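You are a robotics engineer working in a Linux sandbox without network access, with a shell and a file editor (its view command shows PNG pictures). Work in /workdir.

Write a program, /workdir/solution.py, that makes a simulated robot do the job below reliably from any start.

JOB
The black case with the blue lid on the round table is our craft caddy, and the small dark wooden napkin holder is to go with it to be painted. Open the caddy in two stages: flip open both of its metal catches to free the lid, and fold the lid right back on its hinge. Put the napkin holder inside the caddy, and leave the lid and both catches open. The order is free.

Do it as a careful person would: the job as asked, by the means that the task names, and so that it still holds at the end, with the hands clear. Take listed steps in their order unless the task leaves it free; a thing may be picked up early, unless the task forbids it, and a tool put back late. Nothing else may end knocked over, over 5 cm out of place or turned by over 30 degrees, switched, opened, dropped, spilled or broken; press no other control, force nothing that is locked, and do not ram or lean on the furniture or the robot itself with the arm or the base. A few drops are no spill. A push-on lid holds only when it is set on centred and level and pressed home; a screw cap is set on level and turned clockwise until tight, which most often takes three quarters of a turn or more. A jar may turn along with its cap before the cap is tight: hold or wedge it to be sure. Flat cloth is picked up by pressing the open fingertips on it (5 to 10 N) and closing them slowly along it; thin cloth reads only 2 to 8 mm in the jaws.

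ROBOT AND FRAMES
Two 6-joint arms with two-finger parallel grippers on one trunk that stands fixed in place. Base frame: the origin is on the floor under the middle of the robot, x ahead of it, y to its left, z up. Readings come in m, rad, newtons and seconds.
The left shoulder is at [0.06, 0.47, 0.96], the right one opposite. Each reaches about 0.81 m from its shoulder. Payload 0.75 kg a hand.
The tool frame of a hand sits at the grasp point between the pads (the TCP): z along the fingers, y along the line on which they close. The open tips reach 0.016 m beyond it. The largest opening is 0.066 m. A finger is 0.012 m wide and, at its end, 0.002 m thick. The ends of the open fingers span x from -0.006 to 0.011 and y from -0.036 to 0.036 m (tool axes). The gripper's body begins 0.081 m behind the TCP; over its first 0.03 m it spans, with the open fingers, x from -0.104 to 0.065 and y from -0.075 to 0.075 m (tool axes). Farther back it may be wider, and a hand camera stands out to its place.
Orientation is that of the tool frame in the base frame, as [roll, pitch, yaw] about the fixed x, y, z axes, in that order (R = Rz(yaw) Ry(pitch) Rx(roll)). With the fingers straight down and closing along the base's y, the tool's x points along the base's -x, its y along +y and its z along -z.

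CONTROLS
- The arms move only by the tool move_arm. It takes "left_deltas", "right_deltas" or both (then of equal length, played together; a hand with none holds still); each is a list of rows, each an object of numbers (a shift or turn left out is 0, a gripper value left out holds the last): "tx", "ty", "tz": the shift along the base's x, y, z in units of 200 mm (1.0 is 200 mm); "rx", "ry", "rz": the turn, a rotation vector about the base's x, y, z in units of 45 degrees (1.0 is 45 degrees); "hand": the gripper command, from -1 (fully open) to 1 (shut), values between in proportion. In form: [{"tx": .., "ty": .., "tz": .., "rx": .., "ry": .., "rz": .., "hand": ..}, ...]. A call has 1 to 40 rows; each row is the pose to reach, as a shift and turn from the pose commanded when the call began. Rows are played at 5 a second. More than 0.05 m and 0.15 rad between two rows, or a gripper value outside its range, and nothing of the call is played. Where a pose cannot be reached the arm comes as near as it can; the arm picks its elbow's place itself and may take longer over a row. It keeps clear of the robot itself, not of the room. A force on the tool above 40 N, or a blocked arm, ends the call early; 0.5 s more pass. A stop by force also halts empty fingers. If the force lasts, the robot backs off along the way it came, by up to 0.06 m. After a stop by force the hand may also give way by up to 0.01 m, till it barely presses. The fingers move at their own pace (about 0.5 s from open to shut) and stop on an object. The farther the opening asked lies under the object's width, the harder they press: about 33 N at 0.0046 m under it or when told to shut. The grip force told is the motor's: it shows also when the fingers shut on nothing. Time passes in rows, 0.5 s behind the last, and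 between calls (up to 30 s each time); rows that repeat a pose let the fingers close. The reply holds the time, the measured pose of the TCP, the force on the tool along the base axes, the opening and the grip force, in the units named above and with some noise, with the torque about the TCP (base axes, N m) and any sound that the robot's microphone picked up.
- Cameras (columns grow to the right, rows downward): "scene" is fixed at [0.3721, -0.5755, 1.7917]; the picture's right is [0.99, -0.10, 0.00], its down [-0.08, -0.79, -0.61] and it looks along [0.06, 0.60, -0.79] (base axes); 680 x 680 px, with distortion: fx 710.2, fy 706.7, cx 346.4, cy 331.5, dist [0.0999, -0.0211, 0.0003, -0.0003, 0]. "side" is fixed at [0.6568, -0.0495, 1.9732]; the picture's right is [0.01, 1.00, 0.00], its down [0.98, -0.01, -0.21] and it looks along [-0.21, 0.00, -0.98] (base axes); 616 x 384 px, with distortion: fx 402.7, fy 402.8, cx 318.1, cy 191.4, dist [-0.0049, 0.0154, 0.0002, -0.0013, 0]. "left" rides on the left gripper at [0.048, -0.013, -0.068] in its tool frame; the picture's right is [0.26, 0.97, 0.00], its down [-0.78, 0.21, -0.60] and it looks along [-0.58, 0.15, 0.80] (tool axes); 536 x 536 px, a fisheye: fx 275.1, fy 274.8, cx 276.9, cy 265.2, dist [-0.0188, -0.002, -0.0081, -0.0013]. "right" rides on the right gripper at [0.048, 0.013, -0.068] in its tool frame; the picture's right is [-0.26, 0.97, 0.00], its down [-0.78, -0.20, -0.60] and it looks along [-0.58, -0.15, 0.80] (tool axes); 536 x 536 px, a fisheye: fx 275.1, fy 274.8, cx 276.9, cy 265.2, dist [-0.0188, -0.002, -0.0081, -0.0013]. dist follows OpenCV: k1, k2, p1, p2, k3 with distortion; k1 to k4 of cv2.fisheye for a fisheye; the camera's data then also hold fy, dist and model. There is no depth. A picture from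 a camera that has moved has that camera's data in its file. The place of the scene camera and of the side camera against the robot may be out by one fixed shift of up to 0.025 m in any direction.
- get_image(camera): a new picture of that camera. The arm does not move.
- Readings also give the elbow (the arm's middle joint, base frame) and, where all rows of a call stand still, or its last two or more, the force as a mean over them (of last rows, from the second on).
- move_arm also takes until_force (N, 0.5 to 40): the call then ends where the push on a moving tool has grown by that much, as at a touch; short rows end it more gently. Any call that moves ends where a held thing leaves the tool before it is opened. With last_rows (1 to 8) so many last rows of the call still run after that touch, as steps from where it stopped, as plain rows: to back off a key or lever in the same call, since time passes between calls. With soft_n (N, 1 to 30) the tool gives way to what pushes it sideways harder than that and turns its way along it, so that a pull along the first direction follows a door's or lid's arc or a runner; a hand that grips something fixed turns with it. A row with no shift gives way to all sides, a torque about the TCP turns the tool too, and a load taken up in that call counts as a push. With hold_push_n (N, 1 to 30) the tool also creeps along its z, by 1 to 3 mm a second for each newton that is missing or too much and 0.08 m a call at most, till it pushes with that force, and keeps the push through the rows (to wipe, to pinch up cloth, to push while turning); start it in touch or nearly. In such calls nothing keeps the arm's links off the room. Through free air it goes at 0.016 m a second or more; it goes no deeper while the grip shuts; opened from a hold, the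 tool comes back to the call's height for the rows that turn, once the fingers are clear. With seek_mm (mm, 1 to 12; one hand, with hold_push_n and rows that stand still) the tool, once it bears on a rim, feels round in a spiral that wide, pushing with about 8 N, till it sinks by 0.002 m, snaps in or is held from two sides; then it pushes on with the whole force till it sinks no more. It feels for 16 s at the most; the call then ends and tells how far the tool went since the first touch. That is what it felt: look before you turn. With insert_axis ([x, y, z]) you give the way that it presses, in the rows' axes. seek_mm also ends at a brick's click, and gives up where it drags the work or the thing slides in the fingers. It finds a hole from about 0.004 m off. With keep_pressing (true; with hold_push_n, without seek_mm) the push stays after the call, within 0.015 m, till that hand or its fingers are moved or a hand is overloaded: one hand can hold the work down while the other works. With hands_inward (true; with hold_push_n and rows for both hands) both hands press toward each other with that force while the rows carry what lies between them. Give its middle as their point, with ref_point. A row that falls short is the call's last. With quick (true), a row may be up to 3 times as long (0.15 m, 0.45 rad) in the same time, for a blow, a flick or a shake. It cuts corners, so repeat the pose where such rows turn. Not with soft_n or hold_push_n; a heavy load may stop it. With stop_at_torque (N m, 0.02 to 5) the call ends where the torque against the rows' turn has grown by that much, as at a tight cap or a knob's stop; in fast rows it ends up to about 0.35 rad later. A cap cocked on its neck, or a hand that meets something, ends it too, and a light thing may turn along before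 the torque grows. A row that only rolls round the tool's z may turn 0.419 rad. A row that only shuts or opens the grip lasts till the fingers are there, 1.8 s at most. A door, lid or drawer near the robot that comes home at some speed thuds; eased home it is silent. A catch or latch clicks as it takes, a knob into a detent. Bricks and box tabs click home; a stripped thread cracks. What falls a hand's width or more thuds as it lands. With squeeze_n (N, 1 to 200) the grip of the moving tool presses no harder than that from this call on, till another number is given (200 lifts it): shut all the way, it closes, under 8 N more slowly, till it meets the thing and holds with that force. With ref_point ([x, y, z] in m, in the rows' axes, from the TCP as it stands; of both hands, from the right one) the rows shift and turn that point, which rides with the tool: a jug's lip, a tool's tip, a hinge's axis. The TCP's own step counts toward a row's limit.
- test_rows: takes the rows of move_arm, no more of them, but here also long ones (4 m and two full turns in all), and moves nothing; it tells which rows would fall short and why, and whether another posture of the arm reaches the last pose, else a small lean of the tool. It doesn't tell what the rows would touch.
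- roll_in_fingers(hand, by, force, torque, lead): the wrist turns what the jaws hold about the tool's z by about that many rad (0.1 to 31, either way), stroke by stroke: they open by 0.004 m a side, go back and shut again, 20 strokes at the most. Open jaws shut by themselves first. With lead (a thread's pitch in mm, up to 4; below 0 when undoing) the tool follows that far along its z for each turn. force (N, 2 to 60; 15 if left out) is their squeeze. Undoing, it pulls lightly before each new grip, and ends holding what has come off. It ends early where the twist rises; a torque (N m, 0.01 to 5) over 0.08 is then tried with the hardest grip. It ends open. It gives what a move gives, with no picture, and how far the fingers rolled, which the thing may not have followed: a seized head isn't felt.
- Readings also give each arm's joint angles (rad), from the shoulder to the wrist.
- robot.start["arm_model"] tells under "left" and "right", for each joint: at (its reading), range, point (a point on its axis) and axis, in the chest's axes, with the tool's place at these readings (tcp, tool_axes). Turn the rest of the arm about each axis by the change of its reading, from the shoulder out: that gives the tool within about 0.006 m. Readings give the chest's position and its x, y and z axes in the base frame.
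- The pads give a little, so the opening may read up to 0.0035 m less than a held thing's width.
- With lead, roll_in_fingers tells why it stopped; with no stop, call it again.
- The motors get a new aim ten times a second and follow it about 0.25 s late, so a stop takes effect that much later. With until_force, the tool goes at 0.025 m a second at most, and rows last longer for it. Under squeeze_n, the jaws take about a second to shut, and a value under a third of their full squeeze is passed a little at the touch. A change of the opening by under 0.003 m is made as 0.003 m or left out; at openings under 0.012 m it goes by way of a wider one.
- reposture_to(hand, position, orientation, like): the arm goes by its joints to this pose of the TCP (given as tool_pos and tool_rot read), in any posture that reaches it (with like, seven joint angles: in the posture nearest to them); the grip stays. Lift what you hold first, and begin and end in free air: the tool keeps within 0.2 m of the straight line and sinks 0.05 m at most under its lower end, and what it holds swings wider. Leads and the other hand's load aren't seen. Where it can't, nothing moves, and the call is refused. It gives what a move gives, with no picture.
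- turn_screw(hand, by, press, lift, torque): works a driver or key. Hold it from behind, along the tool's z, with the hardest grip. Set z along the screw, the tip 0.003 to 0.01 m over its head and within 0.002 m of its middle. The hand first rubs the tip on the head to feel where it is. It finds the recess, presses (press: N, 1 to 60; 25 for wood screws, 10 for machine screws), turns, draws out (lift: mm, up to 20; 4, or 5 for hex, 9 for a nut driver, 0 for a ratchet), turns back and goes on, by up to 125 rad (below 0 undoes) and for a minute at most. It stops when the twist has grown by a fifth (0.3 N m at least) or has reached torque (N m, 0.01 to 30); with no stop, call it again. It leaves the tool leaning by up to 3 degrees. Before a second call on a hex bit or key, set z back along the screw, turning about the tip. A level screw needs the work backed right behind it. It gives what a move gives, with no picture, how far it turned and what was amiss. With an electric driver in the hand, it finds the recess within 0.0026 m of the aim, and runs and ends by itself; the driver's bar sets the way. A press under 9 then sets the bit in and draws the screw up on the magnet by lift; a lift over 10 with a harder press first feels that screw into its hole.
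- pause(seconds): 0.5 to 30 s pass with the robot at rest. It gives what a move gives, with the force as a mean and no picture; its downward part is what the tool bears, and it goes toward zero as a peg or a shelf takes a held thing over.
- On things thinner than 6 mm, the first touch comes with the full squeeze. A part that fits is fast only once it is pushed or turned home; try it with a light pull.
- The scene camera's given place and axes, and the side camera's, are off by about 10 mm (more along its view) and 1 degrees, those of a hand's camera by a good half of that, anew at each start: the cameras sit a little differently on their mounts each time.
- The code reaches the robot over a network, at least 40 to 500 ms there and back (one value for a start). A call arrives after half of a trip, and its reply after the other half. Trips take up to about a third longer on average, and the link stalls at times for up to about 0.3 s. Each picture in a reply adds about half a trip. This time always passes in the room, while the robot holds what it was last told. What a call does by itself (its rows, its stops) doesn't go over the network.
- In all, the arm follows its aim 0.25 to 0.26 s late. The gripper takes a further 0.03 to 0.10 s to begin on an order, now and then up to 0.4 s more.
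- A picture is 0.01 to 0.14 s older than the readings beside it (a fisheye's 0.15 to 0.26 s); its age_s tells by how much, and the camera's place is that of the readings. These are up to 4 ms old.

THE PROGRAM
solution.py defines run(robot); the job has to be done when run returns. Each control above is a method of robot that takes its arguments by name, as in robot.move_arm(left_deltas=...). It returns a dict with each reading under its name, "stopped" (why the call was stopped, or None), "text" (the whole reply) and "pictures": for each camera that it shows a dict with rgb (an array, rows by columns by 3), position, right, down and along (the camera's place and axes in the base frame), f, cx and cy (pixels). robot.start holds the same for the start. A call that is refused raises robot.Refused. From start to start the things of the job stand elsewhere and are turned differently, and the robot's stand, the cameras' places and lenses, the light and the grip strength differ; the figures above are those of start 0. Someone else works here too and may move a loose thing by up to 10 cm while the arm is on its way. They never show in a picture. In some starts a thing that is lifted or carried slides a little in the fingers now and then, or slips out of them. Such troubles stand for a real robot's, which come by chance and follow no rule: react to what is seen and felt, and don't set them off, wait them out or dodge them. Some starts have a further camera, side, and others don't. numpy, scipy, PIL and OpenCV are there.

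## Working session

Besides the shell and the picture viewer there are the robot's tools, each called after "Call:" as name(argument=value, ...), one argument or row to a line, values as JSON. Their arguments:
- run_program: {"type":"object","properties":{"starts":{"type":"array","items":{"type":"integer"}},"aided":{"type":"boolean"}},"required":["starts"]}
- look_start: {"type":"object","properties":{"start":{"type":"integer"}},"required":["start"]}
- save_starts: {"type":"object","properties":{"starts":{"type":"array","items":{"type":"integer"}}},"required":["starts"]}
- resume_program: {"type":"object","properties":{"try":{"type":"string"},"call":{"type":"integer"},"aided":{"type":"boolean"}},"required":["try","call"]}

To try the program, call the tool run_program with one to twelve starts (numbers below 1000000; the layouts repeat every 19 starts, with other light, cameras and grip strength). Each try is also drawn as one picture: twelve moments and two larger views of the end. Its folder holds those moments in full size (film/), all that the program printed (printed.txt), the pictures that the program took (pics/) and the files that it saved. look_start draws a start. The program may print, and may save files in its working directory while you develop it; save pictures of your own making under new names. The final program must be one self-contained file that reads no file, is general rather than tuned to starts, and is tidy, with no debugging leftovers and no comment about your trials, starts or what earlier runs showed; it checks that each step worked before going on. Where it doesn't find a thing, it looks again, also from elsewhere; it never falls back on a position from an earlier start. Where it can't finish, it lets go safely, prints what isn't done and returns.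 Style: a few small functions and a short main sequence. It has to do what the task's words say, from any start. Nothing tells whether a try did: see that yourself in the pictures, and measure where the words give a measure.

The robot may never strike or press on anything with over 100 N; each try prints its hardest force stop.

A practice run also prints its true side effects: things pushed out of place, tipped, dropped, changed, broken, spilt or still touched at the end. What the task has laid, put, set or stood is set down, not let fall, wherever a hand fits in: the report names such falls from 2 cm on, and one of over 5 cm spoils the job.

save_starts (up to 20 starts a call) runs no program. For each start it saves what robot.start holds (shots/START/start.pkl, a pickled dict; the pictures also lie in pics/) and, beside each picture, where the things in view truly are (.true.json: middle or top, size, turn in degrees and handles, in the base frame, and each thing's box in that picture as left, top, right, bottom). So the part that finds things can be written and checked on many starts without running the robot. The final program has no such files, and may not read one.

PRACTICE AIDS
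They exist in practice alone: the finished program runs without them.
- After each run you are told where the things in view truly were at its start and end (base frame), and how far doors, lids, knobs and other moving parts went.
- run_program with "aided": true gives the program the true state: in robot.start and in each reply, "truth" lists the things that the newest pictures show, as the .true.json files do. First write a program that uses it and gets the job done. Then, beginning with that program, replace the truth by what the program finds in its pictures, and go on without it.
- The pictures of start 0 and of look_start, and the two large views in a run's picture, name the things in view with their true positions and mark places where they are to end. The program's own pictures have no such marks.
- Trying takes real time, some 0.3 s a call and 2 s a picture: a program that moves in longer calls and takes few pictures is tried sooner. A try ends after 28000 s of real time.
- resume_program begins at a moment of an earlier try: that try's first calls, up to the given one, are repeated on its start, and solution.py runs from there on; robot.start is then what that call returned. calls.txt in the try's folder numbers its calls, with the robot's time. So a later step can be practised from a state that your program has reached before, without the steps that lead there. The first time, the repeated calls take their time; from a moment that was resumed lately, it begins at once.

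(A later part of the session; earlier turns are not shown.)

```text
W0.034 r err [ 3. -2. -7.] dq [-0.2  0.6  0.  -0.4  0.1  0. ] F [-3.5, -7.5, -1.8] w 0.0343 0.4 d0.539 tip [ 111.9 -105.1  193.4] -0.0 0.0 -0.0[0.495, -0.009, 0.891]0
W0.026 r err [ 5. -3. -7.] dq [-0.4  0.6  0.1 -0.5  0.1 -0.1] F [-3.7, -9.1, -2.6] w 0.0265 0.4 d0.539 tip [ 110.7 -103.5  193.6] -0.0 0.0 -0.0[0.494, -0.007, 0.891]0

start 3: the program ran to its end; ended at 13 s after 11 calls; force stops 0; side effects: tool box left catch is still touched; picture: runs/009_start3/film.png
truly, at the start (base frame, m): left catch of the tool box middle [0.504, -0.229, 0.987], turned to -0.0 degrees (shut 0.0, open 95.0); right catch of the tool box middle [0.723, -0.277, 0.987], turned to -0.0 degrees (shut 0.0, open 95.0); tool box lid middle [0.637, -0.145, 0.997], turned to -0.0 degrees (shut 0.0, open 105.0); napkin holder middle [0.549, 0.182, 0.867], turned -88.0 degrees; tool box middle [0.637, -0.144, 0.891], turned -12.0 degrees
truly, at the end (base frame, m): left catch of the tool box middle [0.503, -0.238, 0.987], turned to 0.0 degrees (shut 0.0, open 95.0); right catch of the tool box middle [0.723, -0.28, 0.987], turned to -0.0 degrees (shut 0.0, open 95.0); tool box lid middle [0.634, -0.15, 0.997], turned to -0.0 degrees (shut 0.0, open 105.0); napkin holder middle [0.549, 0.182, 0.867], turned -88.0 degrees; tool box middle [0.634, -0.149, 0.891], turned -11.0 degrees; blue reel of thread middle [0.672, -0.45, 0.85], turned 90.0 degrees
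truly, parts that move: left catch of the tool box turns from 0 (shut) to 95 (open) degrees: -0 at the start, -0 to 0.1 on the way, 0 at the end; right catch of the tool box turns from 0 (shut) to 95 (open) degrees: -0 at the start, -0 to -0 on the way, -0 at the end; tool box lid turns from 0 (shut) to 105 (open) degrees: -0 at the start, -0 to -0 on the way, -0 at the end
plan right -0.112 0.531992014700247 [ 41.  34.  57. -32.  82.  59.]
calib {'n': 119, 'inl': 98, 'sd': array([0.0042, 0.0042, 0.0021, 0.0004, 0.0003, 0.0003])}
above r err [ 0. -1. -5.] dq [ 0.  -0.   1.1 -0.2 -0.6 -0.1] F [-15.2, -14.4, -9.2] w 0.066 0.1 d0.559 tip [-111.1 -117.3  250.5] -0.0 -0.0 -0.0[0.637, -0.144, 0.891]0
      goal err [1.3 2.5 0.5] [-0.1 -0.4  0.2] bias [ 0.2  0.3 -0.4 -0.3 -0.   0. ]
  see  88 90 shift [-1.9  1.  -1.7] turn(tool) [-1.7 -0.1  1.8] tip in box [-113.  -116.1  248.7]
near r err [1. 0. 1.] dq [ 0.   0.1 -0.3 -0.2  0.  -0. ] F [2.6, 1.3, 6.2] w 0.066 0.0 d0.541 tip [-116.1 -109.7  200.3] -0.0 -0.0 -0.0[0.637, -0.144, 0.891]0
      goal err [-0.2  0.6 -0.2] [-0.2  0.1 -0.2] bias [ 0.3  0.5 -0.6 -0.3  0.3  0.1]
  see  67 87 shift [-7.1  2.4  3. ] turn(tool) [-1.7  0.7  1.5] tip in box [-121.8 -109.5  205. ]
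near r err [-2.  3.  1.] dq [ 0.5 -0.1  0.1 -0.3  0.1 -0.1] F [0.1, 2.6, 6.4] w 0.066 0.1 d0.535 tip [-117.3 -110.4  193.7] -0.0 -0.0 -0.0[0.637, -0.144, 0.891]0
      goal err [-1.5  0.1  0.2] [-0.2  0.1  0.1] bias [ 0.4  0.4 -0.5 -0.4  0.4  0.1]
touch r err [-2.  4. 10.] dq [ 0.7 -0.7 -0.6 -0.4  0.4 -0.3] F [4.1, 10.3, 20.3] w 0.065 0.1 d0.531 tip [-115.8 -110.   192.6] -0.0 -0.0 -0.0[0.637, -0.144, 0.891]0
      goal err [-0.2  0.   9.1] [ 0.4 -0.7  0.1] bias [ 0.4  0.4 -0.5 -0.4  0.4  0.1]
W0.058 r err [-2.  5. 10.] dq [ 0.8 -0.7 -0.4 -0.5  0.1  0.1] F [3.6, 8.3, 16.1] w 0.058 0.0 d0.531 tip [-115.9 -108.9  192. ] -0.0 -0.0 -0.0[0.637, -0.144, 0.891]0
W0.05 r err [-2.  5.  9.] dq [ 0.8 -0.7 -0.3 -0.5 -0.   0.3] F [-1.1, 2.1, 9.2] w 0.0502 1.0 d0.531 tip [-115.8 -108.5  191.4] -0.0 -0.0 -0.0[0.637, -0.144, 0.891]0
W0.042 r err [-2.  6.  8.] dq [ 0.8 -0.6 -0.4 -0.4 -0.   0.3] F [2.9, 6.3, 10.3] w 0.0428 1.7 d0.531 tip [-116.1 -108.2  190.7] 0.1 -0.0 -0.0[0.636, -0.145, 0.891]0
W0.034 r err [-2.  7.  8.] dq [ 0.9 -0.6 -0.3 -0.4 -0.2  0.3] F [-1.6, 1.9, 8.1] w 0.0342 1.3 d0.531 tip [-116.5 -107.1  190. ] 0.0 0.0 -0.0[0.635, -0.148, 0.891]0
W0.026 r err [-2.  9.  8.] dq [ 1.  -0.6 -0.2 -0.4 -0.6 -0.3] F [2.0, 3.6, 3.0] w 0.0258 3.2 d0.531 tip [-116.6 -105.4  190. ] 0.0 -0.0 -0.0[0.634, -0.149, 0.891]0
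     > stopped in row 1 (right hand): the held thing left the tool; the commanded pose is now the measured one

start 4: the program ran to its end; ended at 13 s after 12 calls; force stops 0; side effects: none; picture: runs/009_start4/film.png
truly, at the start (base frame, m): left catch of the tool box middle [0.375, -0.217, 0.987], turned to -0.0 degrees (shut 0.0, open 95.0); right catch of the tool box middle [0.568, -0.33, 0.987], turned to -0.0 degrees (shut 0.0, open 95.0); tool box lid middle [0.527, -0.178, 0.997], turned to -0.0 degrees (shut 0.0, open 105.0); napkin holder middle [0.506, 0.264, 0.867], turned -47.0 degrees; tool box middle [0.528, -0.177, 0.891], turned -30.0 degrees; blue reel of thread middle [0.457, -0.4, 0.85], turned 90.0 degrees
truly, at the end (base frame, m): left catch of the tool box middle [0.371, -0.229, 0.987], turned to 0.0 degrees (shut 0.0, open 95.0); right catch of the tool box middle [0.568, -0.335, 0.987], turned to 0.0 degrees (shut 0.0, open 95.0); tool box lid middle [0.522, -0.184, 0.997], turned to -0.0 degrees (shut 0.0, open 105.0); napkin holder middle [0.506, 0.264, 0.867], turned -47.0 degrees; tool box middle [0.522, -0.183, 0.891], turned -28.0 degrees; blue reel of thread middle [0.457, -0.4, 0.85], turned 90.0 degrees
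truly, parts that move: left catch of the tool box turns from 0 (shut) to 95 (open) degrees: -0 at the start, -0 to -0 on the way, 0 at the end; right catch of the tool box turns from 0 (shut) to 95 (open) degrees: -0 at the start, -0 to -0 on the way, 0 at the end; tool box lid turns from 0 (shut) to 105 (open) degrees: -0 at the start, -0 to -0 on the way, -0 at the end
plan right -0.112 0.5023482622571728 [ 52.  26.  68. -26.  96.  85.]
calib {'n': 96, 'inl': 83, 'sd': array([0.0044, 0.0044, 0.0024, 0.0005, 0.0004, 0.0004])}
above r err [-0. -1. -3.] dq [ 0.2  0.1  0.7 -0.5 -0.1 -0.1] F [-8.8, -13.9, -8.5] w 0.066 0.0 d0.531 tip [-112.5 -117.1  251.6] -0.0 -0.0 -0.0[0.528, -0.177, 0.891]0
      goal err [0.9 2.9 1.6] [-0.4 -0.5  0.1] bias [ 0.3  0.4 -0.7 -0.5  0.3  0. ]
  see  74 81 shift [-1.4 -7.3 -3.2] turn(tool) [1.9 3.  1.9] tip in box [-110.9 -124.4  248.3]
near r err [-1. -1.  1.] dq [ 0.1 -0.1  0.  -0.2  0.4 -0.2] F [2.0, 1.9, 6.3] w 0.066 0.0 d0.506 tip [-116.9 -112.4  200.3] -0.0 -0.0 -0.0[0.528, -0.177, 0.891]0
      goal err [-2.4 -1.1 -0.9] [-0.4  0.5 -0.1] bias [ 0.4  0.4 -0.5 -0.4  0.7 -0. ]
near r err [-3. -2. -3.] dq [ 0.4  0.1  0.7 -0.5  0.6  0.1] F [-9.3, -12.2, -4.3] w 0.066 0.2 d0.508 tip [-115.8 -111.2  199.7] -0.0 -0.0 -0.0[0.528, -0.177, 0.891]0
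      goal err [-1.  -0.6 -1.5] [-0.6  0.1 -0.2] bias [ 0.5  0.5 -0.4 -0.5  0.9  0.1]
  see  65 71 shift [-0.9 -8.8 -6.3] turn(tool) [2.2 2.6 2.5] tip in box [-114.4 -112.3  196.6]
near r err [-2.  2. -1.] dq [ 0.6  0.5 -0.2 -0.5  0.7  0. ] F [2.2, 3.9, 4.7] w 0.066 0.0 d0.505 tip [-117.  -109.1  194.6] -0.0 -0.0 -0.0[0.528, -0.177, 0.891]0
      goal err [-0.9  1.6  0.5] [0.1 0.2 0.2] bias [ 0.6  0.6 -0.6 -0.4  1.   0. ]
touch r err [-3.  2.  2.] dq [ 0.7  0.2 -0.3 -0.5  0.6 -0. ] F [4.4, 11.1, 12.9] w 0.0656 0.1 d0.500 tip [-115.4 -109.2  185.6] -0.0 -0.0 -0.0[0.528, -0.177, 0.891]0
      goal err [0.3 0.7 1.5] [ 0.2 -0.3 -0. ] bias [ 0.6  0.6 -0.6 -0.4  1.   0. ]
W0.058 r err [-2.  1.  1.] dq [ 0.6  0.1 -0.2 -0.6  0.6  0.2] F [2.3, 3.6, 5.9] w 0.0584 0.1 d0.500 tip [-114.4 -109.9  185.2] -0.0 -0.0 -0.0[0.528, -0.177, 0.891]0
W0.05 r err [-2.  2.  0.] dq [ 0.7  0.1  0.  -0.7  0.3  0.3] F [3.9, 4.3, 5.6] w 0.0508 1.3 d0.500 tip [-114.4 -109.4  184.3] 0.0 -0.0 -0.0[0.528, -0.177, 0.891]0
W0.042 r err [-2.  2.  0.] dq [ 0.7  0.2  0.  -0.7  0.2  0.2] F [2.3, 3.0, 5.2] w 0.0416 0.0 d0.500 tip [-114.5 -108.9  184.1] 0.0 0.0 -0.0[0.525, -0.18, 0.891]0
W0.034 r err [-2.  2. -0.] dq [ 0.7  0.1  0.  -0.7  0.1 -0. ] F [-2.9, -1.8, 0.5] w 0.034 0.9 d0.500 tip [-114.7 -108.7  184. ] 0.0 -0.0 -0.0[0.524, -0.181, 0.891]0
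W0.026 r err [-2.  3. -0.] dq [ 0.7  0.1  0.  -0.6  0.   0.1] F [1.1, 0.8, 3.1] w 0.026 0.0 d0.500 tip [-114.8 -108.4  183.9] 0.0 0.0 -0.0[0.522, -0.183, 0.891]0

start 5: the program ran to its end; ended at 14 s after 13 calls; force stops 0; side effects: tool box right catch is still touched; picture: runs/009_start5/film.png
truly, at the start (base frame, m): left catch of the tool box middle [0.622, 0.175, 0.987], turned to -0.0 degrees (shut 0.0, open 95.0); right catch of the tool box middle [0.399, 0.158, 0.987], turned to -0.0 degrees (shut 0.0, open 95.0); tool box lid middle [0.519, 0.056, 0.997], turned to -0.0 degrees (shut 0.0, open 105.0); napkin holder middle [0.48, 0.302, 0.867], turned 37.0 degrees; tool box middle [0.519, 0.055, 0.891], turned -176.0 degrees; blue reel of thread middle [0.464, -0.4, 0.85], turned 90.0 degrees
truly, at the end (base frame, m): left catch of the tool box middle [0.624, 0.178, 0.987], turned to 0.0 degrees (shut 0.0, open 95.0); right catch of the tool box middle [0.4, 0.167, 0.987], turned to 0.0 degrees (shut 0.0, open 95.0); tool box lid middle [0.517, 0.062, 0.997], turned to -0.0 degrees (shut 0.0, open 105.0); napkin holder middle [0.48, 0.302, 0.867], turned 37.0 degrees; tool box middle [0.517, 0.061, 0.891], turned -177.0 degrees; blue reel of thread middle [0.464, -0.4, 0.85], turned 90.0 degrees
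truly, parts that move: left catch of the tool box turns from 0 (shut) to 95 (open) degrees: -0 at the start, -0 to -0 on the way, 0 at the end; right catch of the tool box turns from 0 (shut) to 95 (open) degrees: -0 at the start, -0 to -0 on the way, 0 at the end; tool box lid turns from 0 (shut) to 105 (open) degrees: -0 at the start, -0 to -0 on the way, -0 at the end
 1. -3.] dq [-0.1 -0.5  1.3  0.1 -0.5 -0.1] F [-9.7, 16.5, -10.1] w 0.0659 0.0 d0.534 tip [ 113.1 -117.4  252.5] -0.0 -0.0 -0.0[0.519, 0.055, 0.891]0
      goal err [-1.  -2.6  2.5] [-0.3 -0.4 -0.1] bias [-0.3  0.  -0.3  0.2  0.  -0.2]
  see  73 88 shift [-2.6  1.  -4.9] turn(tool) [1.  1.4 2.5] tip in box [ 116.  -118.6  247.5]
near l err [-2.  1.  1.] dq [-0.2 -0.3  0.4  0.3  0.2 -0.1] F [1.6, -2.3, 6.5] w 0.0659 0.0 d0.513 tip [ 117.4 -111.8  198.6] -0.0 -0.0 -0.0[0.519, 0.055, 0.891]0
      goal err [-1.7  1.3 -1.9] [0.8 0.2 0.2] bias [-0.4  0.1 -0.1  0.3  0.4 -0.2]
near l err [-4.  1. -7.] dq [-0.5  0.4  1.   0.6  0.5 -0.3] F [-6.9, 7.1, -4.0] w 0.0659 0.0 d0.515 tip [ 117.  -111.1  198.5] -0.0 -0.0 -0.0[0.519, 0.055, 0.891]0
      goal err [-1.3  0.7 -2. ] [0.7 0.1 0.2] bias [-0.5  0.3 -0.   0.5  0.7 -0.4]
near l err [ -2.  -0. -13.] dq [-0.5  1.3  0.8  0.7  0.5 -0.4] F [-3.9, 4.8, -6.0] w 0.0659 0.1 d0.517 tip [ 114.3 -109.7  201.7] -0.0 -0.0 -0.0[0.519, 0.055, 0.891]0
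      goal err [ 1.4 -0.3  1.2] [-0.2 -0.1  0.2] bias [-0.5  0.4 -0.3  0.6  0.8 -0.4]
  see  58 73 shift [-3.4  1.3 -5.1] turn(tool) [1.1 1.7 2.3] tip in box [ 115.2 -110.   201.4]
near l err [ -0.  -2. -12.] dq [-0.2  1.3  0.3  0.2  0.  -0.2] F [7.8, -13.9, 5.8] w 0.0659 0.0 d0.510 tip [ 115.1 -109.6  191.7] -0.0 -0.0 -0.0[0.519, 0.055, 0.891]0
      goal err [ 0.7 -0.4 -1.7] [-0.3  0.2 -0.1] bias [-0.3  0.4 -0.2  0.3  0.5 -0.4]
touch l err [-0. -0. -4.] dq [-0.3  0.6  0.1  0.6  0.4 -0.5] F [8.3, -13.6, 11.2] w 0.0656 0.1 d0.505 tip [ 115.8 -110.5  187.8] -0.0 -0.0 -0.0[0.519, 0.055, 0.891]0
      goal err [-0.2  0.4  4.3] [-0.2 -0.6  0.2] bias [-0.3  0.4 -0.2  0.3  0.5 -0.4]
W0.058 l err [-0. -0. -5.] dq [-0.3  0.6  0.3  0.7  0.2 -0.5] F [7.5, -12.8, 8.4] w 0.0575 0.2 d0.505 tip [ 115.7 -110.3  187.2] -0.0 -0.0 -0.0[0.519, 0.055, 0.891]0
W0.05 l err [-1. -1. -6.] dq [-0.4  0.6  0.5  0.7 -0.1 -0.6] F [7.1, -13.2, 8.6] w 0.0505 0.3 d0.505 tip [ 116.3 -109.1  186.2] -0.0 0.0 -0.0[0.519, 0.055, 0.891]0
W0.042 l err [-2. -2. -7.] dq [-0.6  0.6  0.5  0.6 -0.2 -0.7] F [5.3, -9.6, 4.4] w 0.0421 1.1 d0.505 tip [ 117.3 -108.1  185.3] -0.0 0.0 -0.0[0.518, 0.058, 0.891]0
W0.034 l err [-2. -3. -7.] dq [-0.6  0.6  0.6  0.5 -0.3 -0.5] F [5.8, -12.0, 4.7] w 0.0343 1.2 d0.505 tip [ 117.7 -107.7  185.2] -0.0 0.0 -0.0[0.518, 0.059, 0.891]0
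W0.026 l err [-3. -4. -7.] dq [-0.7  0.6  0.6  0.3 -0.5 -0.5] F [5.1, -12.0, 5.0] w 0.0267 1.4 d0.505 tip [ 118.6 -106.7  184.8] 0.0 0.0 -0.0[0.517, 0.061, 0.891]0

start 10: the program ran to its end; ended at 15 s after 13 calls; force stops 0; side effects: tool box left catch is still touched; picture: runs/009_start10/film.png
truly, at the start (base frame, m): left catch of the tool box middle [0.45, -0.17, 0.987], turned to -0.0 degrees (shut 0.0, open 95.0); right catch of the tool box middle [0.674, -0.163, 0.987], turned to -0.0 degrees (shut 0.0, open 95.0); tool box lid middle [0.558, -0.056, 0.997], turned to -0.0 degrees (shut 0.0, open 105.0); napkin holder middle [0.529, 0.391, 0.867], turned -44.0 degrees; tool box middle [0.558, -0.055, 0.891], turned 2.0 degrees; blue reel of thread middle [0.468, -0.3, 0.85], turned 90.0 degrees
truly, at the end (base frame, m): left catch of the tool box middle [0.452, -0.179, 0.987], turned to 0.1 degrees (shut 0.0, open 95.0); right catch of the tool box middle [0.675, -0.165, 0.987], turned to 0.0 degrees (shut 0.0, open 95.0); tool box lid middle [0.557, -0.062, 0.997], turned to -0.0 degrees (shut 0.0, open 105.0); napkin holder middle [0.529, 0.391, 0.867], turned -44.0 degrees; tool box middle [0.557, -0.061, 0.891], turned 3.0 degrees; blue reel of thread middle [0.468, -0.3, 0.85], turned 90.0 degrees
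truly, parts that move: left catch of the tool box turns from 0 (shut) to 95 (open) degrees: -0 at the start, -0 to 0.1 on the way, 0.1 at the end; right catch of the tool box turns from 0 (shut) to 95 (open) degrees: -0 at the start, -0 to -0 on the way, 0 at the end; tool box lid turns from 0 (shut) to 105 (open) degrees: -0 at the start, -0 to -0 on the way, -0 at the end
 0.  -0.   0.9  0.1 -0.2 -0.4] F [-13.8, -17.4, -11.2] w 0.066 0.0 d0.541 tip [-111.7 -116.9  250.9] -0.0 -0.0 -0.0[0.558, -0.055, 0.891]0
      goal err [0.1 3.1 0.9] [-0.  -0.1  0.3] bias [ 0.2  0.3 -0.5 -0.   0.2 -0.2]
  see  83 91 shift [ 2.3 -0.2  2.7] turn(tool) [ 1.7 -1.4  0.3] tip in box [-109.1 -117.7  253.7]
near r err [  2.   2. -15.] dq [ 0.1  2.  -0.2 -0.4  0.3  0.1] F [12.2, 16.7, 5.8] w 0.066 0.1 d0.512 tip [-116.6 -109.7  196.5] -0.0 -0.0 -0.0[0.558, -0.055, 0.891]0
      goal err [-0.8  0.6 -4.1] [-0.6  0.3 -0.4] bias [ 0.3  0.7 -0.6 -0.2  0.5  0.2]
near r err [  0.   4. -17.] dq [ 0.5  2.   0.2 -0.5 -0.   0.4] F [14.0, 17.3, 6.3] w 0.066 0.0 d0.512 tip [-117.1 -109.5  202.1] -0.0 -0.0 -0.0[0.558, -0.055, 0.891]0
      goal err [-1.5  0.5  1.5] [ 0.1 -0.3  0.2] bias [ 0.5  0.5 -0.4 -0.3  0.4  0.3]
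near r err [-3.  1. -9.] dq [ 0.5  0.4  1.1 -0.6 -0.3  0.6] F [-9.2, -9.6, -6.6] w 0.066 0.0 d0.514 tip [-115.6 -111.5  201.9] -0.0 -0.0 -0.0[0.558, -0.055, 0.891]0
      goal err [ 0.1 -1.4  1.4] [ 0.2 -0.3 -0.1] bias [ 0.4  0.2 -0.1 -0.4  0.2  0.4]
  see  57 66 shift [ 4.  -0.1  0.2] turn(tool) [ 1.7 -2.  -0.2] tip in box [-113.8 -111.4  199.5]
near r err [-1.  1. -0.] dq [ 0.4 -0.3  0.7 -0.7 -0.6  0.2] F [-1.3, -1.6, 2.1] w 0.066 0.0 d0.512 tip [-114.5 -110.6  193.6] -0.0 -0.0 -0.0[0.558, -0.055, 0.891]0
      goal err [ 1.2 -0.4  0.1] [ 0.  -0.2  0.1] bias [ 0.4  0.2 -0.1 -0.5 -0.   0.3]
touch r err [-0.  0.  4.] dq [ 0.3 -0.3  0.1 -0.8  0.1  0.2] F [5.2, 7.2, 13.6] w 0.0655 0.1 d0.507 tip [-115.3 -111.   185.9] -0.0 -0.0 -0.0[0.558, -0.055, 0.891]0
      goal err [ 0.5 -0.8  2.4] [-0.1 -0.1 -0.2] bias [ 0.4  0.2 -0.1 -0.5 -0.   0.3]
W0.058 r err [-1.  1.  3.] dq [ 0.4 -0.4  0.3 -0.6 -0.3  0.3] F [6.6, 8.1, 12.5] w 0.0582 0.0 d0.507 tip [-115.5 -110.   185. ] -0.0 -0.0 -0.0[0.558, -0.055, 0.891]0
W0.05 r err [-1.  2.  2.] dq [ 0.5 -0.3  0.3 -0.6 -0.3  0.4] F [4.8, 7.7, 9.9] w 0.0502 0.8 d0.507 tip [-116.1 -109.1  184.4] 0.0 -0.0 -0.0[0.558, -0.055, 0.891]0
W0.042 r err [-2.  3.  1.] dq [ 0.6 -0.3  0.4 -0.4 -0.5  0.3] F [1.0, 4.2, 6.0] w 0.0426 0.9 d0.507 tip [-117.1 -107.8  183.5] 0.0 -0.0 -0.0[0.558, -0.057, 0.891]0
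W0.034 r err [-3.  4.  1.] dq [ 0.6 -0.2  0.3 -0.2 -0.4  0.3] F [-2.4, 0.2, 3.2] w 0.0338 0.9 d0.507 tip [-117.6 -107.2  182.8] 0.0 -0.0 -0.0[0.557, -0.059, 0.891]0
W0.026 r err [-4.  4.  0.] dq [ 0.7 -0.2  0.3 -0.1 -0.4  0.2] F [-7.6, -6.4, -1.3] w 0.0265 2.8 d0.507 tip [-118.5 -106.4  182.4] 0.1 0.0 -0.0[0.557, -0.061, 0.891]0

start 12: the program ran to its end; ended at 17 s after 14 calls; force stops 0; side effects: tool box lid is still touched; tool box right catch is still touched; picture: runs/009_start12/film.png
truly, at the start (base frame, m): left catch of the tool box middle [0.412, 0.116, 0.987], turned to -0.0 degrees (shut 0.0, open 95.0); right catch of the tool box middle [0.369, -0.104, 0.987], turned to -0.0 degrees (shut 0.0, open 95.0); tool box lid middle [0.499, -0.016, 0.997], turned to -0.0 degrees (shut 0.0, open 105.0); napkin holder middle [0.484, 0.289, 0.867], turned 15.0 degrees; tool box middle [0.5, -0.016, 0.891], turned -101.0 degrees; blue reel of thread middle [0.461, -0.4, 0.85], turned 90.0 degrees
truly, at the end (base frame, m): left catch of the tool box middle [0.41, 0.117, 0.987], turned to -0.0 degrees (shut 0.0, open 95.0); right catch of the tool box middle [0.362, -0.102, 0.987], turned to 0.1 degrees (shut 0.0, open 95.0); tool box lid middle [0.494, -0.016, 0.997], turned to -0.0 degrees (shut 0.0, open 105.0); napkin holder middle [0.484, 0.289, 0.867], turned 15.0 degrees; tool box middle [0.495, -0.016, 0.891], turned -102.0 degrees; blue reel of thread middle [0.461, -0.4, 0.85], turned 90.0 degrees
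truly, parts that move: left catch of the tool box turns from 0 (shut) to 95 (open) degrees: -0 at the start, -0 to -0 on the way, -0 at the end; right catch of the tool box turns from 0 (shut) to 95 (open) degrees: -0 at the start, -0 to 0.1 on the way, 0.1 at the end; tool box lid turns from 0 (shut) to 105 (open) degrees: -0 at the start, -0 to -0 on the way, -0 at the end
117 139 shift [-2.6  4.5  0.6] turn(tool) [ 1.5 -2.   0.4] tip in box [ 107.2 -123.2  252. ]
near r err [-0. -0. -0.] dq [-0.1 -0.   0.1  0.2 -0.1 -0.1] F [2.3, 1.5, 5.7] w 0.066 0.0 d0.517 tip [ 115.7 -108.2  199.1] -0.0 -0.0 -0.0[0.5, -0.016, 0.891]0
      goal err [ 1.9 -0.7 -2. ] [-0.   0.4 -0.2] bias [-0.2  0.3 -0.3  0.3  0.3 -0.2]
near r err [  3.   1. -12.] dq [-0.3  1.5  0.1  0.5 -0.  -0.3] F [10.8, 7.6, 4.1] w 0.066 0.0 d0.517 tip [ 114.9 -109.8  198.6] -0.0 -0.0 -0.0[0.5, -0.016, 0.891]0
      goal err [ 0.5  0.4 -2.5] [-0.   0.3  0.2] bias [-0.3  0.6 -0.4  0.4  0.3 -0.4]
near r err [  3.   1. -16.] dq [-0.3  1.9  0.3  0.6 -0.1 -0.5] F [15.4, 11.0, 2.9] w 0.066 0.1 d0.517 tip [ 115.5 -111.   203. ] -0.0 -0.0 -0.0[0.5, -0.016, 0.891]0
      goal err [-1.  -0.   1.9] [ 0.2 -0.2  0.1] bias [-0.3  0.4 -0.3  0.5  0.3 -0.5]
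near r err [ 0. -0. -8.] dq [-0.2  0.5  0.7  0.3 -0.3 -0.1] F [-4.7, -3.5, -4.1] w 0.066 0.1 d0.518 tip [ 115.7 -110.2  202.3] -0.0 -0.0 -0.0[0.5, -0.016, 0.891]0
      goal err [-0.3 -0.3  1.2] [-0.1 -0.2 -0.4] bias [-0.2  0.1 -0.1  0.3  0.1 -0.1]
  see  79 115 shift [-2.7  3.4  0.8] turn(tool) [ 1.7 -1.7  0.6] tip in box [ 116.8 -110.1  202.5]
near r err [-1. -1.  0.] dq [ 0.1 -0.2  0.2 -0.2 -0.1  0.4] F [2.3, 1.2, 5.6] w 0.066 0.0 d0.514 tip [ 115.4 -110.1  193.4] -0.0 -0.0 -0.0[0.5, -0.016, 0.891]0
      goal err [-0.1  0.  -0.7] [-0.4  0.  -0.1] bias [-0.1  0.2 -0.3  0.   0.2  0.1]
touch r err [-1.  0.  5.] dq [-0.1 -0.5 -0.   0.5  0.1  0.3] F [6.4, 3.7, 15.8] w 0.0653 0.0 d0.509 tip [ 114.8 -110.1  188.9] -0.0 -0.0 -0.0[0.5, -0.016, 0.891]0
      goal err [0.1 0.3 4.7] [ 0.7  0.1 -0.2] bias [-0.1  0.2 -0.3  0.   0.2  0.1]
W0.058 r err [-0.  0.  5.] dq [-0.2 -0.5  0.   0.5 -0.1  0. ] F [5.8, 3.3, 13.3] w 0.0578 0.1 d0.509 tip [ 114.7 -109.   188.4] -0.0 -0.0 -0.0[0.5, -0.016, 0.891]0
W0.05 r err [1. 0. 4.] dq [-0.2 -0.4  0.2  0.5 -0.4 -0.1] F [6.6, 2.5, 11.4] w 0.0496 0.0 d0.509 tip [ 114.5 -108.1  187.3] -0.0 -0.0 -0.0[0.5, -0.016, 0.891]0
W0.042 r err [ 2. -1.  3.] dq [-0.3 -0.4  0.2  0.3 -0.4 -0.2] F [-3.8, -4.5, 3.7] w 0.0418 1.0 d0.509 tip [ 115.5 -106.6  186.2] -0.0 0.1 -0.0[0.499, -0.016, 0.891]0
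W0.034 r err [ 3. -2.  2.] dq [-0.4 -0.3  0.2  0.1 -0.4 -0.2] F [2.3, -0.3, 5.1] w 0.0342 0.8 d0.509 tip [ 116.3 -105.7  185.5] -0.0 0.1 -0.0[0.497, -0.016, 0.891]0
W0.026 r err [ 3. -2.  1.] dq [-0.5 -0.3  0.3  0.1 -0.5 -0.2] F [2.5, -0.3, 5.1] w 0.0265 0.6 d0.509 tip [ 116.7 -105.   184.7] -0.0 0.1 -0.0[0.495, -0.016, 0.891]0

start 13: the program ran to its end; ended at 20 s after 15 calls; force stops 0; side effects: tool box lid is still touched; tool box left catch is still touched; picture: runs/009_start13/film.png
truly, at the start (base frame, m): left catch of the tool box middle [0.384, 0.051, 0.987], turned to -0.0 degrees (shut 0.0, open 95.0); right catch of the tool box middle [0.508, -0.136, 0.987], turned to -0.0 degrees (shut 0.0, open 95.0); tool box lid middle [0.538, 0.018, 0.997], turned to -0.0 degrees (shut 0.0, open 105.0); napkin holder middle [0.569, 0.329, 0.867], turned 118.0 degrees; tool box middle [0.539, 0.019, 0.891], turned -56.0 degrees; blue reel of thread middle [0.5, -0.325, 0.85], turned 90.0 degrees
truly, at the end (base frame, m): left catch of the tool box middle [0.381, 0.048, 0.987], turned to 0.0 degrees (shut 0.0, open 95.0); right catch of the tool box middle [0.507, -0.137, 0.987], turned to -0.0 degrees (shut 0.0, open 95.0); tool box lid middle [0.535, 0.018, 0.997], turned to -0.0 degrees (shut 0.0, open 105.0); napkin holder middle [0.569, 0.329, 0.867], turned 118.0 degrees; tool box middle [0.536, 0.019, 0.891], turned -56.0 degrees; blue reel of thread middle [0.5, -0.325, 0.85], turned 90.0 degrees
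truly, parts that move: left catch of the tool box turns from 0 (shut) to 95 (open) degrees: -0 at the start, -0 to 0.1 on the way, 0 at the end; right catch of the tool box turns from 0 (shut) to 95 (open) degrees: -0 at the start, -0 to -0 on the way, -0 at the end; tool box lid turns from 0 (shut) to 105 (open) degrees: -0 at the start, -0 to -0 on the way, -0 at the end
]0
      goal err [ 0.5  2.1 -2.6] [ 0.2  0.4 -0. ] bias [ 0.2 -0.4  0.3 -0.2  0.1  0.3]
near l err [-2.  4. -6.] dq [ 0.2 -0.5  1.7 -0.2 -0.5  0.5] F [-9.9, 10.9, -3.8] w 0.066 0.0 d0.508 tip [-115.3 -109.7  197.6] -0.0 -0.0 -0.0[0.539, 0.019, 0.891]0
      goal err [ 0.6 -0.2 -2.9] [ 0.2  0.  -0. ] bias [ 0.2 -0.2  0.5 -0.2 -0.1  0.5]
near l err [ 1.  2. -9.] dq [ 0.3  0.5  0.8 -0.2 -0.1  0.6] F [-8.3, 7.9, -6.7] w 0.066 0.1 d0.509 tip [-112.6 -109.3  205.6] -0.0 -0.0 -0.0[0.539, 0.019, 0.891]0
      goal err [ 2.3 -2.1  5. ] [-0.4 -0.4 -0.1] bias [ 0.2 -0.  -0.4 -0.2  0.2  0.5]
near l err [  3.  -1. -18.] dq [ 0.2  1.5  0.7 -0.1 -0.7  0.2] F [15.5, -13.2, 4.1] w 0.066 0.1 d0.504 tip [-115.9 -110.5  195.6] -0.0 -0.0 -0.0[0.539, 0.019, 0.891]0
      goal err [-0.3 -0.2 -4.9] [0.2 0.3 0.4] bias [ 0.2  0.1  0.  -0.1 -0.2  0.2]
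  see  70 109 shift [-5.2  3.7  4.6] turn(tool) [-1.5  1.6  1.1] tip in box [-122.3 -112.6  201.6]
near l err [-3.  1.  1.] dq [-0.1 -0.7  0.8 -0.1 -0.3  0.3] F [-1.5, -0.7, 6.4] w 0.066 0.0 d0.499 tip [-117.7 -111.3  193.9] -0.0 -0.0 -0.0[0.539, 0.019, 0.891]0
      goal err [-2.   1.   0.4] [ 0.1  0.1 -0.3] bias [ 0.2 -0.1  0.2 -0.2 -0.   0.4]
near l err [-4.  2. -2.] dq [-0.1 -0.7  1.4 -0.2 -0.4  0.3] F [-6.9, 7.6, 1.6] w 0.066 0.1 d0.501 tip [-116.1 -110.2  194.1] -0.0 -0.0 -0.0[0.539, 0.019, 0.891]0
      goal err [-0.3  0.3  0.6] [-0.1  0.1  0.1] bias [ 0.2 -0.2  0.3 -0.3 -0.   0.3]
touch l err [-0.  1. 12.] dq [ 0.1 -1.4  0.3 -0.5 -0.5  0.3] F [6.0, -2.0, 18.5] w 0.0653 0.1 d0.495 tip [-114.1 -108.9  193.7] -0.0 -0.0 -0.0[0.539, 0.019, 0.891]0
      goal err [ 1.7 -0.4 10.1] [-1.1 -0.7  0.2] bias [ 0.2 -0.2  0.3 -0.3 -0.   0.3]
W0.058 l err [ 1.  2. 11.] dq [ 0.2 -1.4  0.4 -0.3 -0.6  0.3] F [-0.4, 2.8, 10.5] w 0.0581 0.1 d0.495 tip [-114.2 -107.4  193.1] -0.0 -0.0 -0.0[0.539, 0.019, 0.891]0
W0.05 l err [ 1.  2. 10.] dq [ 0.3 -1.2  0.3 -0.1 -0.6  0.5] F [1.3, 2.0, 8.9] w 0.0503 0.0 d0.495 tip [-114.2 -106.4  192. ] -0.0 -0.0 -0.0[0.539, 0.019, 0.891]0
W0.042 l err [3. 3. 9.] dq [ 0.3 -1.2  0.5  0.  -1.   0.4] F [8.1, -3.6, 15.9] w 0.0422 0.0 d0.495 tip [-113.8 -105.2  191.1] -0.0 -0.0 -0.0[0.539, 0.019, 0.891]0
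W0.034 l err [4. 4. 9.] dq [ 0.5 -1.2  0.5 -0.  -1.   0.6] F [4.5, -0.3, 9.8] w 0.0345 0.9 d0.495 tip [-113.9 -103.6  190.5] 0.1 -0.0 -0.0[0.538, 0.019, 0.891]0
W0.026 l err [5. 4. 7.] dq [ 0.6 -1.1  0.6 -0.  -1.2  0.5] F [6.9, -0.9, 13.4] w 0.0258 0.9 d0.495 tip [-113.6 -102.1  189.4] 0.0 -0.0 -0.0[0.536, 0.019, 0.891]0

start 14: the program ran to its end; ended at 18 s after 16 calls; force stops 0; side effects: tool box left catch is still touched; picture: runs/009_start14/film.png
truly, at the start (base frame, m): left catch of the tool box middle [0.395, -0.038, 0.987], turned to -0.0 degrees (shut 0.0, open 95.0); right catch of the tool box middle [0.617, -0.01, 0.987], turned to -0.0 degrees (shut 0.0, open 95.0); tool box lid middle [0.492, 0.086, 0.997], turned to -0.0 degrees (shut 0.0, open 105.0); napkin holder middle [0.573, 0.325, 0.867], turned -168.0 degrees; tool box middle [0.492, 0.087, 0.891], turned 7.0 degrees; blue reel of thread middle [0.5, -0.369, 0.85], turned 90.0 degrees
truly, at the end (base frame, m): left catch of the tool box middle [0.398, -0.048, 0.987], turned to 0.0 degrees (shut 0.0, open 95.0); right catch of the tool box middle [0.619, -0.013, 0.987], turned to 0.0 degrees (shut 0.0, open 95.0); tool box lid middle [0.491, 0.079, 0.997], turned to -0.0 degrees (shut 0.0, open 105.0); napkin holder middle [0.573, 0.325, 0.867], turned -168.0 degrees; tool box middle [0.491, 0.08, 0.891], turned 9.0 degrees; blue reel of thread middle [0.5, -0.369, 0.85], turned 90.0 degrees
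truly, parts that move: left catch of the tool box turns from 0 (shut) to 95 (open) degrees: -0 at the start, -0 to -0 on the way, 0 at the end; right catch of the tool box turns from 0 (shut) to 95 (open) degrees: -0 at the start, -0 to -0 on the way, 0 at the end; tool box lid turns from 0 (shut) to 105 (open) degrees: -0 at the start, -0 to -0 on the way, -0 at the end
r [ 0.4 -0.2 -2.4] [-0.5  0.3 -0.1] bias [ 0.1  0.5 -0.1 -0.3  0.3 -0. ]
near r err [  1.   4. -24.] dq [ 0.2  2.6  0.1 -0.3  0.1 -0.3] F [13.5, 27.1, 7.0] w 0.066 0.1 d0.578 tip [-115.3 -110.   200.1] -0.0 -0.0 -0.0[0.492, 0.087, 0.891]0
      goal err [ 0.5  0.2 -0.4] [-0.   0.1 -0. ] bias [ 0.1  0.7 -0.3 -0.2  0.4 -0.1]
  see  63 73 shift [-0.8  5.9 -2.3] turn(tool) [ 0.8 -2.7  0.6] tip in box [-114.8 -110.7  197.3]
near r err [  1.   3. -21.] dq [ 0.3  2.4  0.  -0.7  0.3 -0.2] F [-0.9, -5.0, -8.3] w 0.066 0.1 d0.577 tip [-115.9 -111.   195.5] -0.0 -0.0 -0.0[0.492, 0.087, 0.891]0
      goal err [-0.  -0.8  1.9] [-0.1 -0.2 -0.2] bias [ 0.1  0.6 -0.4 -0.4  0.6 -0. ]
near r err [  0.   4. -22.] dq [ 0.4  2.2  0.5 -0.7 -0.2  0.3] F [11.5, 24.2, 6.5] w 0.066 0.0 d0.577 tip [-115.8 -109.2  190.8] -0.0 -0.0 -0.0[0.492, 0.087, 0.891]0
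      goal err [-0.1  0.9 -2.7] [ 0.  -0.1 -0.1] bias [ 0.2  0.7 -0.1 -0.5  0.3  0.3]
near r err [ -2.   4. -26.] dq [ 0.5  2.1  1.3 -0.6 -0.3  0.6] F [0.3, 1.2, -7.6] w 0.066 0.1 d0.578 tip [-117.  -109.6  195.8] -0.0 -0.0 -0.0[0.492, 0.087, 0.891]0
      goal err [-1.3  0.3  2.3] [ 0.4 -0.1  0. ] bias [ 0.3  0.4 -0.  -0.4  0.2  0.4]
near r err [ -2.   1. -10.] dq [ 0.4  0.6  1.  -0.4 -0.1  0.4] F [-5.3, -9.1, -5.0] w 0.066 0.0 d0.579 tip [-115.1 -110.   199.1] -0.0 -0.0 -0.0[0.492, 0.087, 0.891]0
      goal err [0.6 0.  5.6] [ 0.7 -0.2  0. ] bias [ 0.2  0.2 -0.4 -0.3  0.3  0.3]
touch r err [-0.  2. -7.] dq [ 0.3  1.  -0.2 -0.5  0.1 -0. ] F [7.6, 15.6, 10.8] w 0.0655 0.0 d0.572 tip [-114.8 -110.4  185.4] -0.0 -0.0 -0.0[0.492, 0.087, 0.891]0
      goal err [ 1.  -0.2  1.9] [ 0.1 -0.2 -0. ] bias [ 0.2  0.2 -0.4 -0.3  0.3  0.3]
W0.058 r err [-1.  3. -8.] dq [ 0.3  1.  -0.1 -0.3 -0.   0.1] F [1.7, 1.9, 0.9] w 0.0577 0.1 d0.572 tip [-115.2 -109.9  185.1] -0.0 -0.0 -0.0[0.492, 0.087, 0.891]0
W0.05 r err [-1.  3. -8.] dq [ 0.4  1.  -0.1 -0.4 -0.1  0.1] F [2.2, 6.5, 2.7] w 0.0499 0.6 d0.572 tip [-115.6 -109.5  184.7] 0.0 -0.0 -0.0[0.492, 0.086, 0.891]0
W0.042 r err [-2.  4. -8.] dq [ 0.5  1.1 -0.3 -0.4  0.   0.1] F [1.9, 4.5, 3.4] w 0.0419 0.3 d0.572 tip [-116.4 -108.5  184.8] 0.0 -0.0 -0.0[0.492, 0.084, 0.891]0
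W0.034 r err [-3.  4. -8.] dq [ 0.6  1.  -0.1 -0.3  0.   0. ] F [-3.6, -5.2, -2.1] w 0.0343 0.8 d0.572 tip [-117.4 -108.2  184.8] 0.0 -0.0 -0.0[0.491, 0.082, 0.891]0
W0.026 r err [-4.  4. -8.] dq [ 0.7  0.9 -0.  -0.3  0.1  0.1] F [-8.4, -14.9, -7.4] w 0.0265 0.9 d0.572 tip [-118.3 -108.2  184.7] 0.0 0.0 -0.0[0.491, 0.08, 0.891]0

start 15: the program ran to its end; ended at 17 s after 13 calls; force stops 0; side effects: tool box right catch is still touched; picture: runs/009_start15/film.png
truly, at the start (base frame, m): left catch of the tool box middle [0.52, -0.121, 0.987], turned to -0.0 degrees (shut 0.0, open 95.0); right catch of the tool box middle [0.533, -0.345, 0.987], turned to -0.0 degrees (shut 0.0, open 95.0); tool box lid middle [0.637, -0.226, 0.997], turned to -0.0 degrees (shut 0.0, open 105.0); napkin holder middle [0.423, 0.143, 0.867], turned 110.0 degrees; tool box middle [0.638, -0.226, 0.891], turned -87.0 degrees; blue reel of thread middle [0.5, -0.564, 0.85], turned 90.0 degrees; table window left curtain middle [0.603, 0.716, 1.288], slid to 0.0 (shut 0.0, open 0.2)
truly, at the end (base frame, m): left catch of the tool box middle [0.517, -0.12, 0.987], turned to 0.0 degrees (shut 0.0, open 95.0); right catch of the tool box middle [0.522, -0.344, 0.987], turned to 3.1 degrees (shut 0.0, open 95.0); tool box lid middle [0.631, -0.227, 0.997], turned to -0.0 degrees (shut 0.0, open 105.0); napkin holder middle [0.423, 0.143, 0.867], turned 110.0 degrees; tool box middle [0.632, -0.227, 0.891], turned -88.0 degrees; blue reel of thread middle [0.5, -0.564, 0.85], turned 90.0 degrees; table window left curtain middle [0.603, 0.716, 1.288], slid to 0.0 (shut 0.0, open 0.2)
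truly, parts that move: left catch of the tool box turns from 0 (shut) to 95 (open) degrees: -0 at the start, -0 to -0 on the way, 0 at the end; right catch of the tool box turns from 0 (shut) to 95 (open) degrees: -0 at the start, -0 to 3.1 on the way, 3.1 at the end; tool box lid turns from 0 (shut) to 105 (open) degrees: -0 at the start, -0 to -0 on the way, -0 at the end; table window left curtain slides from 0 (shut) to 200 (open) mm: 0 at the start, 0 to 0 on the way, 0 at the end
3 -6.3 -2.1] F [-30.2, 1.2, -19.7] w 0.066 0.1 d0.606 tip [ 109.  -116.1  244.9] -0.0 -0.0 -0.0[0.638, -0.226, 0.891]0
      goal err [ 3.2  2.9 -5. ] [ 0.9 -1.6 -1.6] bias [-0.1 -1.   1.  -1.  -1.  -1. ]
  see  111 138 shift [-3.1 -7.1  2.2] turn(tool) [-2.   0.5 -1.1] tip in box [ 116.1 -120.1  247.2]
near r err [  3.  -0. -21.] dq [-0.2  3.  -0.7  0.7  0.7  0.5] F [33.5, 2.6, 7.9] w 0.066 0.0 d0.593 tip [ 111.4 -111.7  196.4] -0.0 -0.0 -0.0[0.638, -0.226, 0.891]0
      goal err [-1.2  3.6 -4.9] [0.8 2.5 0.2] bias [-0.   0.   0.   0.   0.  -0.1]
near r err [  3.   1. -21.] dq [-0.1  3.2 -1.1  0.9  1.   1. ] F [33.1, 2.1, 8.0] w 0.066 0.1 d0.591 tip [ 113.  -110.9  198.5] -0.0 -0.0 -0.0[0.638, -0.226, 0.891]0
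      goal err [-0.6  2.2 -2.7] [0.3 1.4 0.1] bias [ 0.1  0.9 -1.   0.6  1.   0.6]
near r err [  4.   1. -21.] dq [-0.1  3.1 -1.   1.   0.9  0.7] F [32.9, 3.9, 9.0] w 0.066 0.1 d0.590 tip [ 115.6 -109.8  200.7] -0.0 -0.0 -0.0[0.638, -0.226, 0.891]0
      goal err [ 0.3 -0.3 -0.4] [0.2 0.2 0.1] bias [-0.   1.1 -1.3  0.7  1.2  0.6]
  see  86 134 shift [-2.2 -9.1  5.4] turn(tool) [-1.9  0.9 -0.5] tip in box [ 117.7 -109.   203.9]
near r err [  4.  -1. -20.] dq [-0.4  2.8 -0.7  0.7  0.7  0.7] F [31.3, 2.7, 8.3] w 0.066 0.0 d0.584 tip [ 117.  -110.1  194.8] -0.0 -0.0 -0.0[0.638, -0.226, 0.891]0
      goal err [-0.  -1.6  0.7] [-0.2 -0.1 -0.1] bias [-0.1  1.  -1.2  0.6  1.1  0.5]
touch r err [  3.  -3. -10.] dq [-0.5  1.6 -0.6  0.6  0.6  0.6] F [25.7, -0.7, 11.2] w 0.066 0.1 d0.580 tip [ 117.1 -110.4  193.9] -0.0 -0.0 -0.0[0.638, -0.226, 0.891]0
      goal err [-0.6 -1.8  9.9] [-0.  -1.4 -0.2] bias [-0.1  1.  -1.2  0.6  1.1  0.5]
W0.058 r err [  2.  -3. -11.] dq [-0.5  1.4 -0.1  0.6  0.2  0.3] F [26.6, 1.5, 11.3] w 0.0581 0.0 d0.580 tip [ 117.  -110.7  192.9] -0.0 -0.0 -0.0[0.638, -0.226, 0.891]0
W0.05 r err [  2.  -2. -11.] dq [-0.4  1.4  0.   0.4  0.2  0.3] F [11.4, 1.0, 2.6] w 0.0502 0.5 d0.580 tip [ 116.1 -111.1  192.8] -0.0 0.0 -0.0[0.638, -0.226, 0.891]0
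W0.042 r err [  2.  -2. -12.] dq [-0.4  1.5 -0.   0.5  0.2  0. ] F [19.2, 0.6, 6.5] w 0.0422 0.8 d0.580 tip [ 116.1 -110.8  191.8] -0.0 0.0 -0.0[0.635, -0.227, 0.891]0
W0.034 r err [  2.  -1. -13.] dq [-0.4  1.4  0.3  0.6 -0.1  0. ] F [27.0, 2.1, 9.0] w 0.0345 0.9 d0.580 tip [ 115.6 -110.8  191. ] 0.0 0.1 -0.0[0.633, -0.227, 0.891]0
W0.026 r err [  1.  -2. -12.] dq [-0.4  1.3  0.2  0.5  0.3 -0. ] F [-12.6, -2.0, -7.8] w 0.0257 0.5 d0.580 tip [ 116.3 -111.9  192.3] 0.0 3.1 -0.0[0.632, -0.227, 0.891]0

start 16: the program ran to its end; ended at 20 s after 16 calls; force stops 0; side effects: tool box right catch is still touched; picture: runs/009_start16/film.png
truly, at the start (base frame, m): left catch of the tool box middle [0.601, -0.047, 0.987], turned to -0.0 degrees (shut 0.0, open 95.0); right catch of the tool box middle [0.378, -0.056, 0.987], turned to -0.0 degrees (shut 0.0, open 95.0); tool box lid middle [0.494, -0.162, 0.997], turned to -0.0 degrees (shut 0.0, open 105.0); napkin holder middle [0.548, 0.33, 0.867], turned 4.0 degrees; tool box middle [0.494, -0.163, 0.891], turned -178.0 degrees; blue reel of thread middle [0.5, -0.415, 0.85], turned 90.0 degrees
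truly, at the end (base frame, m): left catch of the tool box middle [0.603, -0.044, 0.987], turned to -0.0 degrees (shut 0.0, open 95.0); right catch of the tool box middle [0.379, -0.048, 0.987], turned to 0.0 degrees (shut 0.0, open 95.0); tool box lid middle [0.493, -0.157, 0.997], turned to -0.0 degrees (shut 0.0, open 105.0); napkin holder middle [0.548, 0.33, 0.867], turned 4.0 degrees; tool box middle [0.493, -0.158, 0.891], turned -179.0 degrees; blue reel of thread middle [0.5, -0.415, 0.85], turned 90.0 degrees
truly, parts that move: left catch of the tool box turns from 0 (shut) to 95 (open) degrees: -0 at the start, -0 to -0 on the way, -0 at the end; right catch of the tool box turns from 0 (shut) to 95 (open) degrees: -0 at the start, -0 to -0 on the way, 0 at the end; tool box lid turns from 0 (shut) to 105 (open) degrees: -0 at the start, -0 to -0 on the way, -0 at the end
oal err [0.5 0.3 5. ] [ 0.6 -0.3 -0.3] bias [ 0.3  0.1 -0.6 -0.8  0.4  0.9]
near r err [-2. -0.  1.] dq [ 0.5 -0.3  0.4 -0.9 -0.   1. ] F [1.8, 4.7, 7.6] w 0.066 0.1 d0.504 tip [ 114.8 -110.   201.4] -0.0 -0.0 -0.0[0.494, -0.163, 0.891]0
      goal err [ 0.5 -0.   0.3] [ 0.1 -0.  -0. ] bias [ 0.3  0.1 -0.6 -0.7  0.4  0.9]
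  see  90 123 shift [-2.3  2.2 -4.7] turn(tool) [-0.3 -0.5  1.5] tip in box [ 114.1 -109.3  201.2]
near r err [-1. -1.  1.] dq [ 0.1 -0.4  0.5 -0.4 -0.3  0.7] F [1.2, 3.8, 7.3] w 0.066 0.0 d0.501 tip [ 115.5 -108.4  190.4] -0.0 -0.0 -0.0[0.494, -0.163, 0.891]0
      goal err [ 0.  -1.6 -3.7] [-0.2  0.4  0.1] bias [ 0.1  0.1 -0.1 -0.5  0.2  0.7]
near r err [-1. -2. -5.] dq [ 0.1 -0.   1.  -0.5 -0.3  0.4] F [-9.5, -16.7, -7.8] w 0.066 0.2 d0.506 tip [ 114.4 -112.6  194.9] -0.0 -0.0 -0.0[0.494, -0.163, 0.891]0
      goal err [0.8 2.6 0.8] [ 0.  -0.3  0.3] bias [ 0.2  0.3 -0.6 -0.6  0.2  0.5]
near r err [  1.   3. -12.] dq [ 0.3  1.4  0.  -0.6 -0.2  0.5] F [7.6, 9.2, 2.2] w 0.066 0.1 d0.501 tip [ 115.8 -110.2  190.3] -0.0 -0.0 -0.0[0.494, -0.163, 0.891]0
      goal err [-0.4  0.3 -3.8] [-0.5  0.2 -0. ] bias [ 0.3  0.6 -0.5 -0.6  0.2  0.6]
near r err [  0.   3. -18.] dq [ 0.4  1.8  0.3 -0.6 -0.   0.5] F [10.4, 18.2, 6.1] w 0.066 0.1 d0.502 tip [ 116.3 -109.2  196.2] -0.0 -0.0 -0.0[0.494, -0.163, 0.891]0
      goal err [-1.  -0.9  2.1] [ 0.1 -0.   0. ] bias [ 0.3  0.4 -0.4 -0.6  0.3  0.6]
touch r err [-2. -0.  0.] dq [ 0.3 -0.2  0.3 -0.5  0.1  0.2] F [2.9, 6.2, 8.8] w 0.066 0.1 d0.496 tip [ 116.3 -108.4  186.7] -0.0 -0.0 -0.0[0.494, -0.163, 0.891]0
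      goal err [-0.9 -1.7  2.6] [ 0.  -0.1  0.2] bias [ 0.3  0.4 -0.4 -0.6  0.3  0.6]
W0.058 r err [-2. -0.  0.] dq [ 0.3 -0.2  0.2 -0.5  0.2  0.6] F [-0.3, -0.9, 3.9] w 0.0581 0.1 d0.496 tip [ 115.9 -108.2  186.7] -0.0 0.0 -0.0[0.494, -0.163, 0.891]0
W0.05 r err [-1. -1. -1.] dq [ 0.3 -0.1  0.2 -0.7  0.2  0.6] F [-3.5, -5.4, -0.1] w 0.0499 0.1 d0.496 tip [ 115.4 -107.9  186. ] -0.0 0.0 -0.0[0.494, -0.163, 0.891]0
W0.042 r err [-0. -2. -1.] dq [ 0.2 -0.1  0.3 -0.8  0.2  0.6] F [1.3, 1.4, 5.4] w 0.0422 0.5 d0.496 tip [ 114.6 -106.5  185.8] -0.0 0.0 -0.0[0.494, -0.162, 0.891]0
W0.034 r err [ 0. -3. -1.] dq [ 0.1 -0.1  0.3 -0.7  0.3  0.4] F [-1.8, -6.3, 1.1] w 0.0348 1.0 d0.496 tip [ 113.8 -105.8  185.8] -0.0 0.0 -0.0[0.493, -0.16, 0.891]0
W0.026 r err [ 1. -3. -1.] dq [ 0.  -0.   0.3 -0.9  0.4  0.7] F [-2.4, -6.6, 0.8] w 0.0264 1.4 d0.496 tip [ 113.  -105.1  185.3] -0.0 0.0 -0.0[0.493, -0.158, 0.891]0
```

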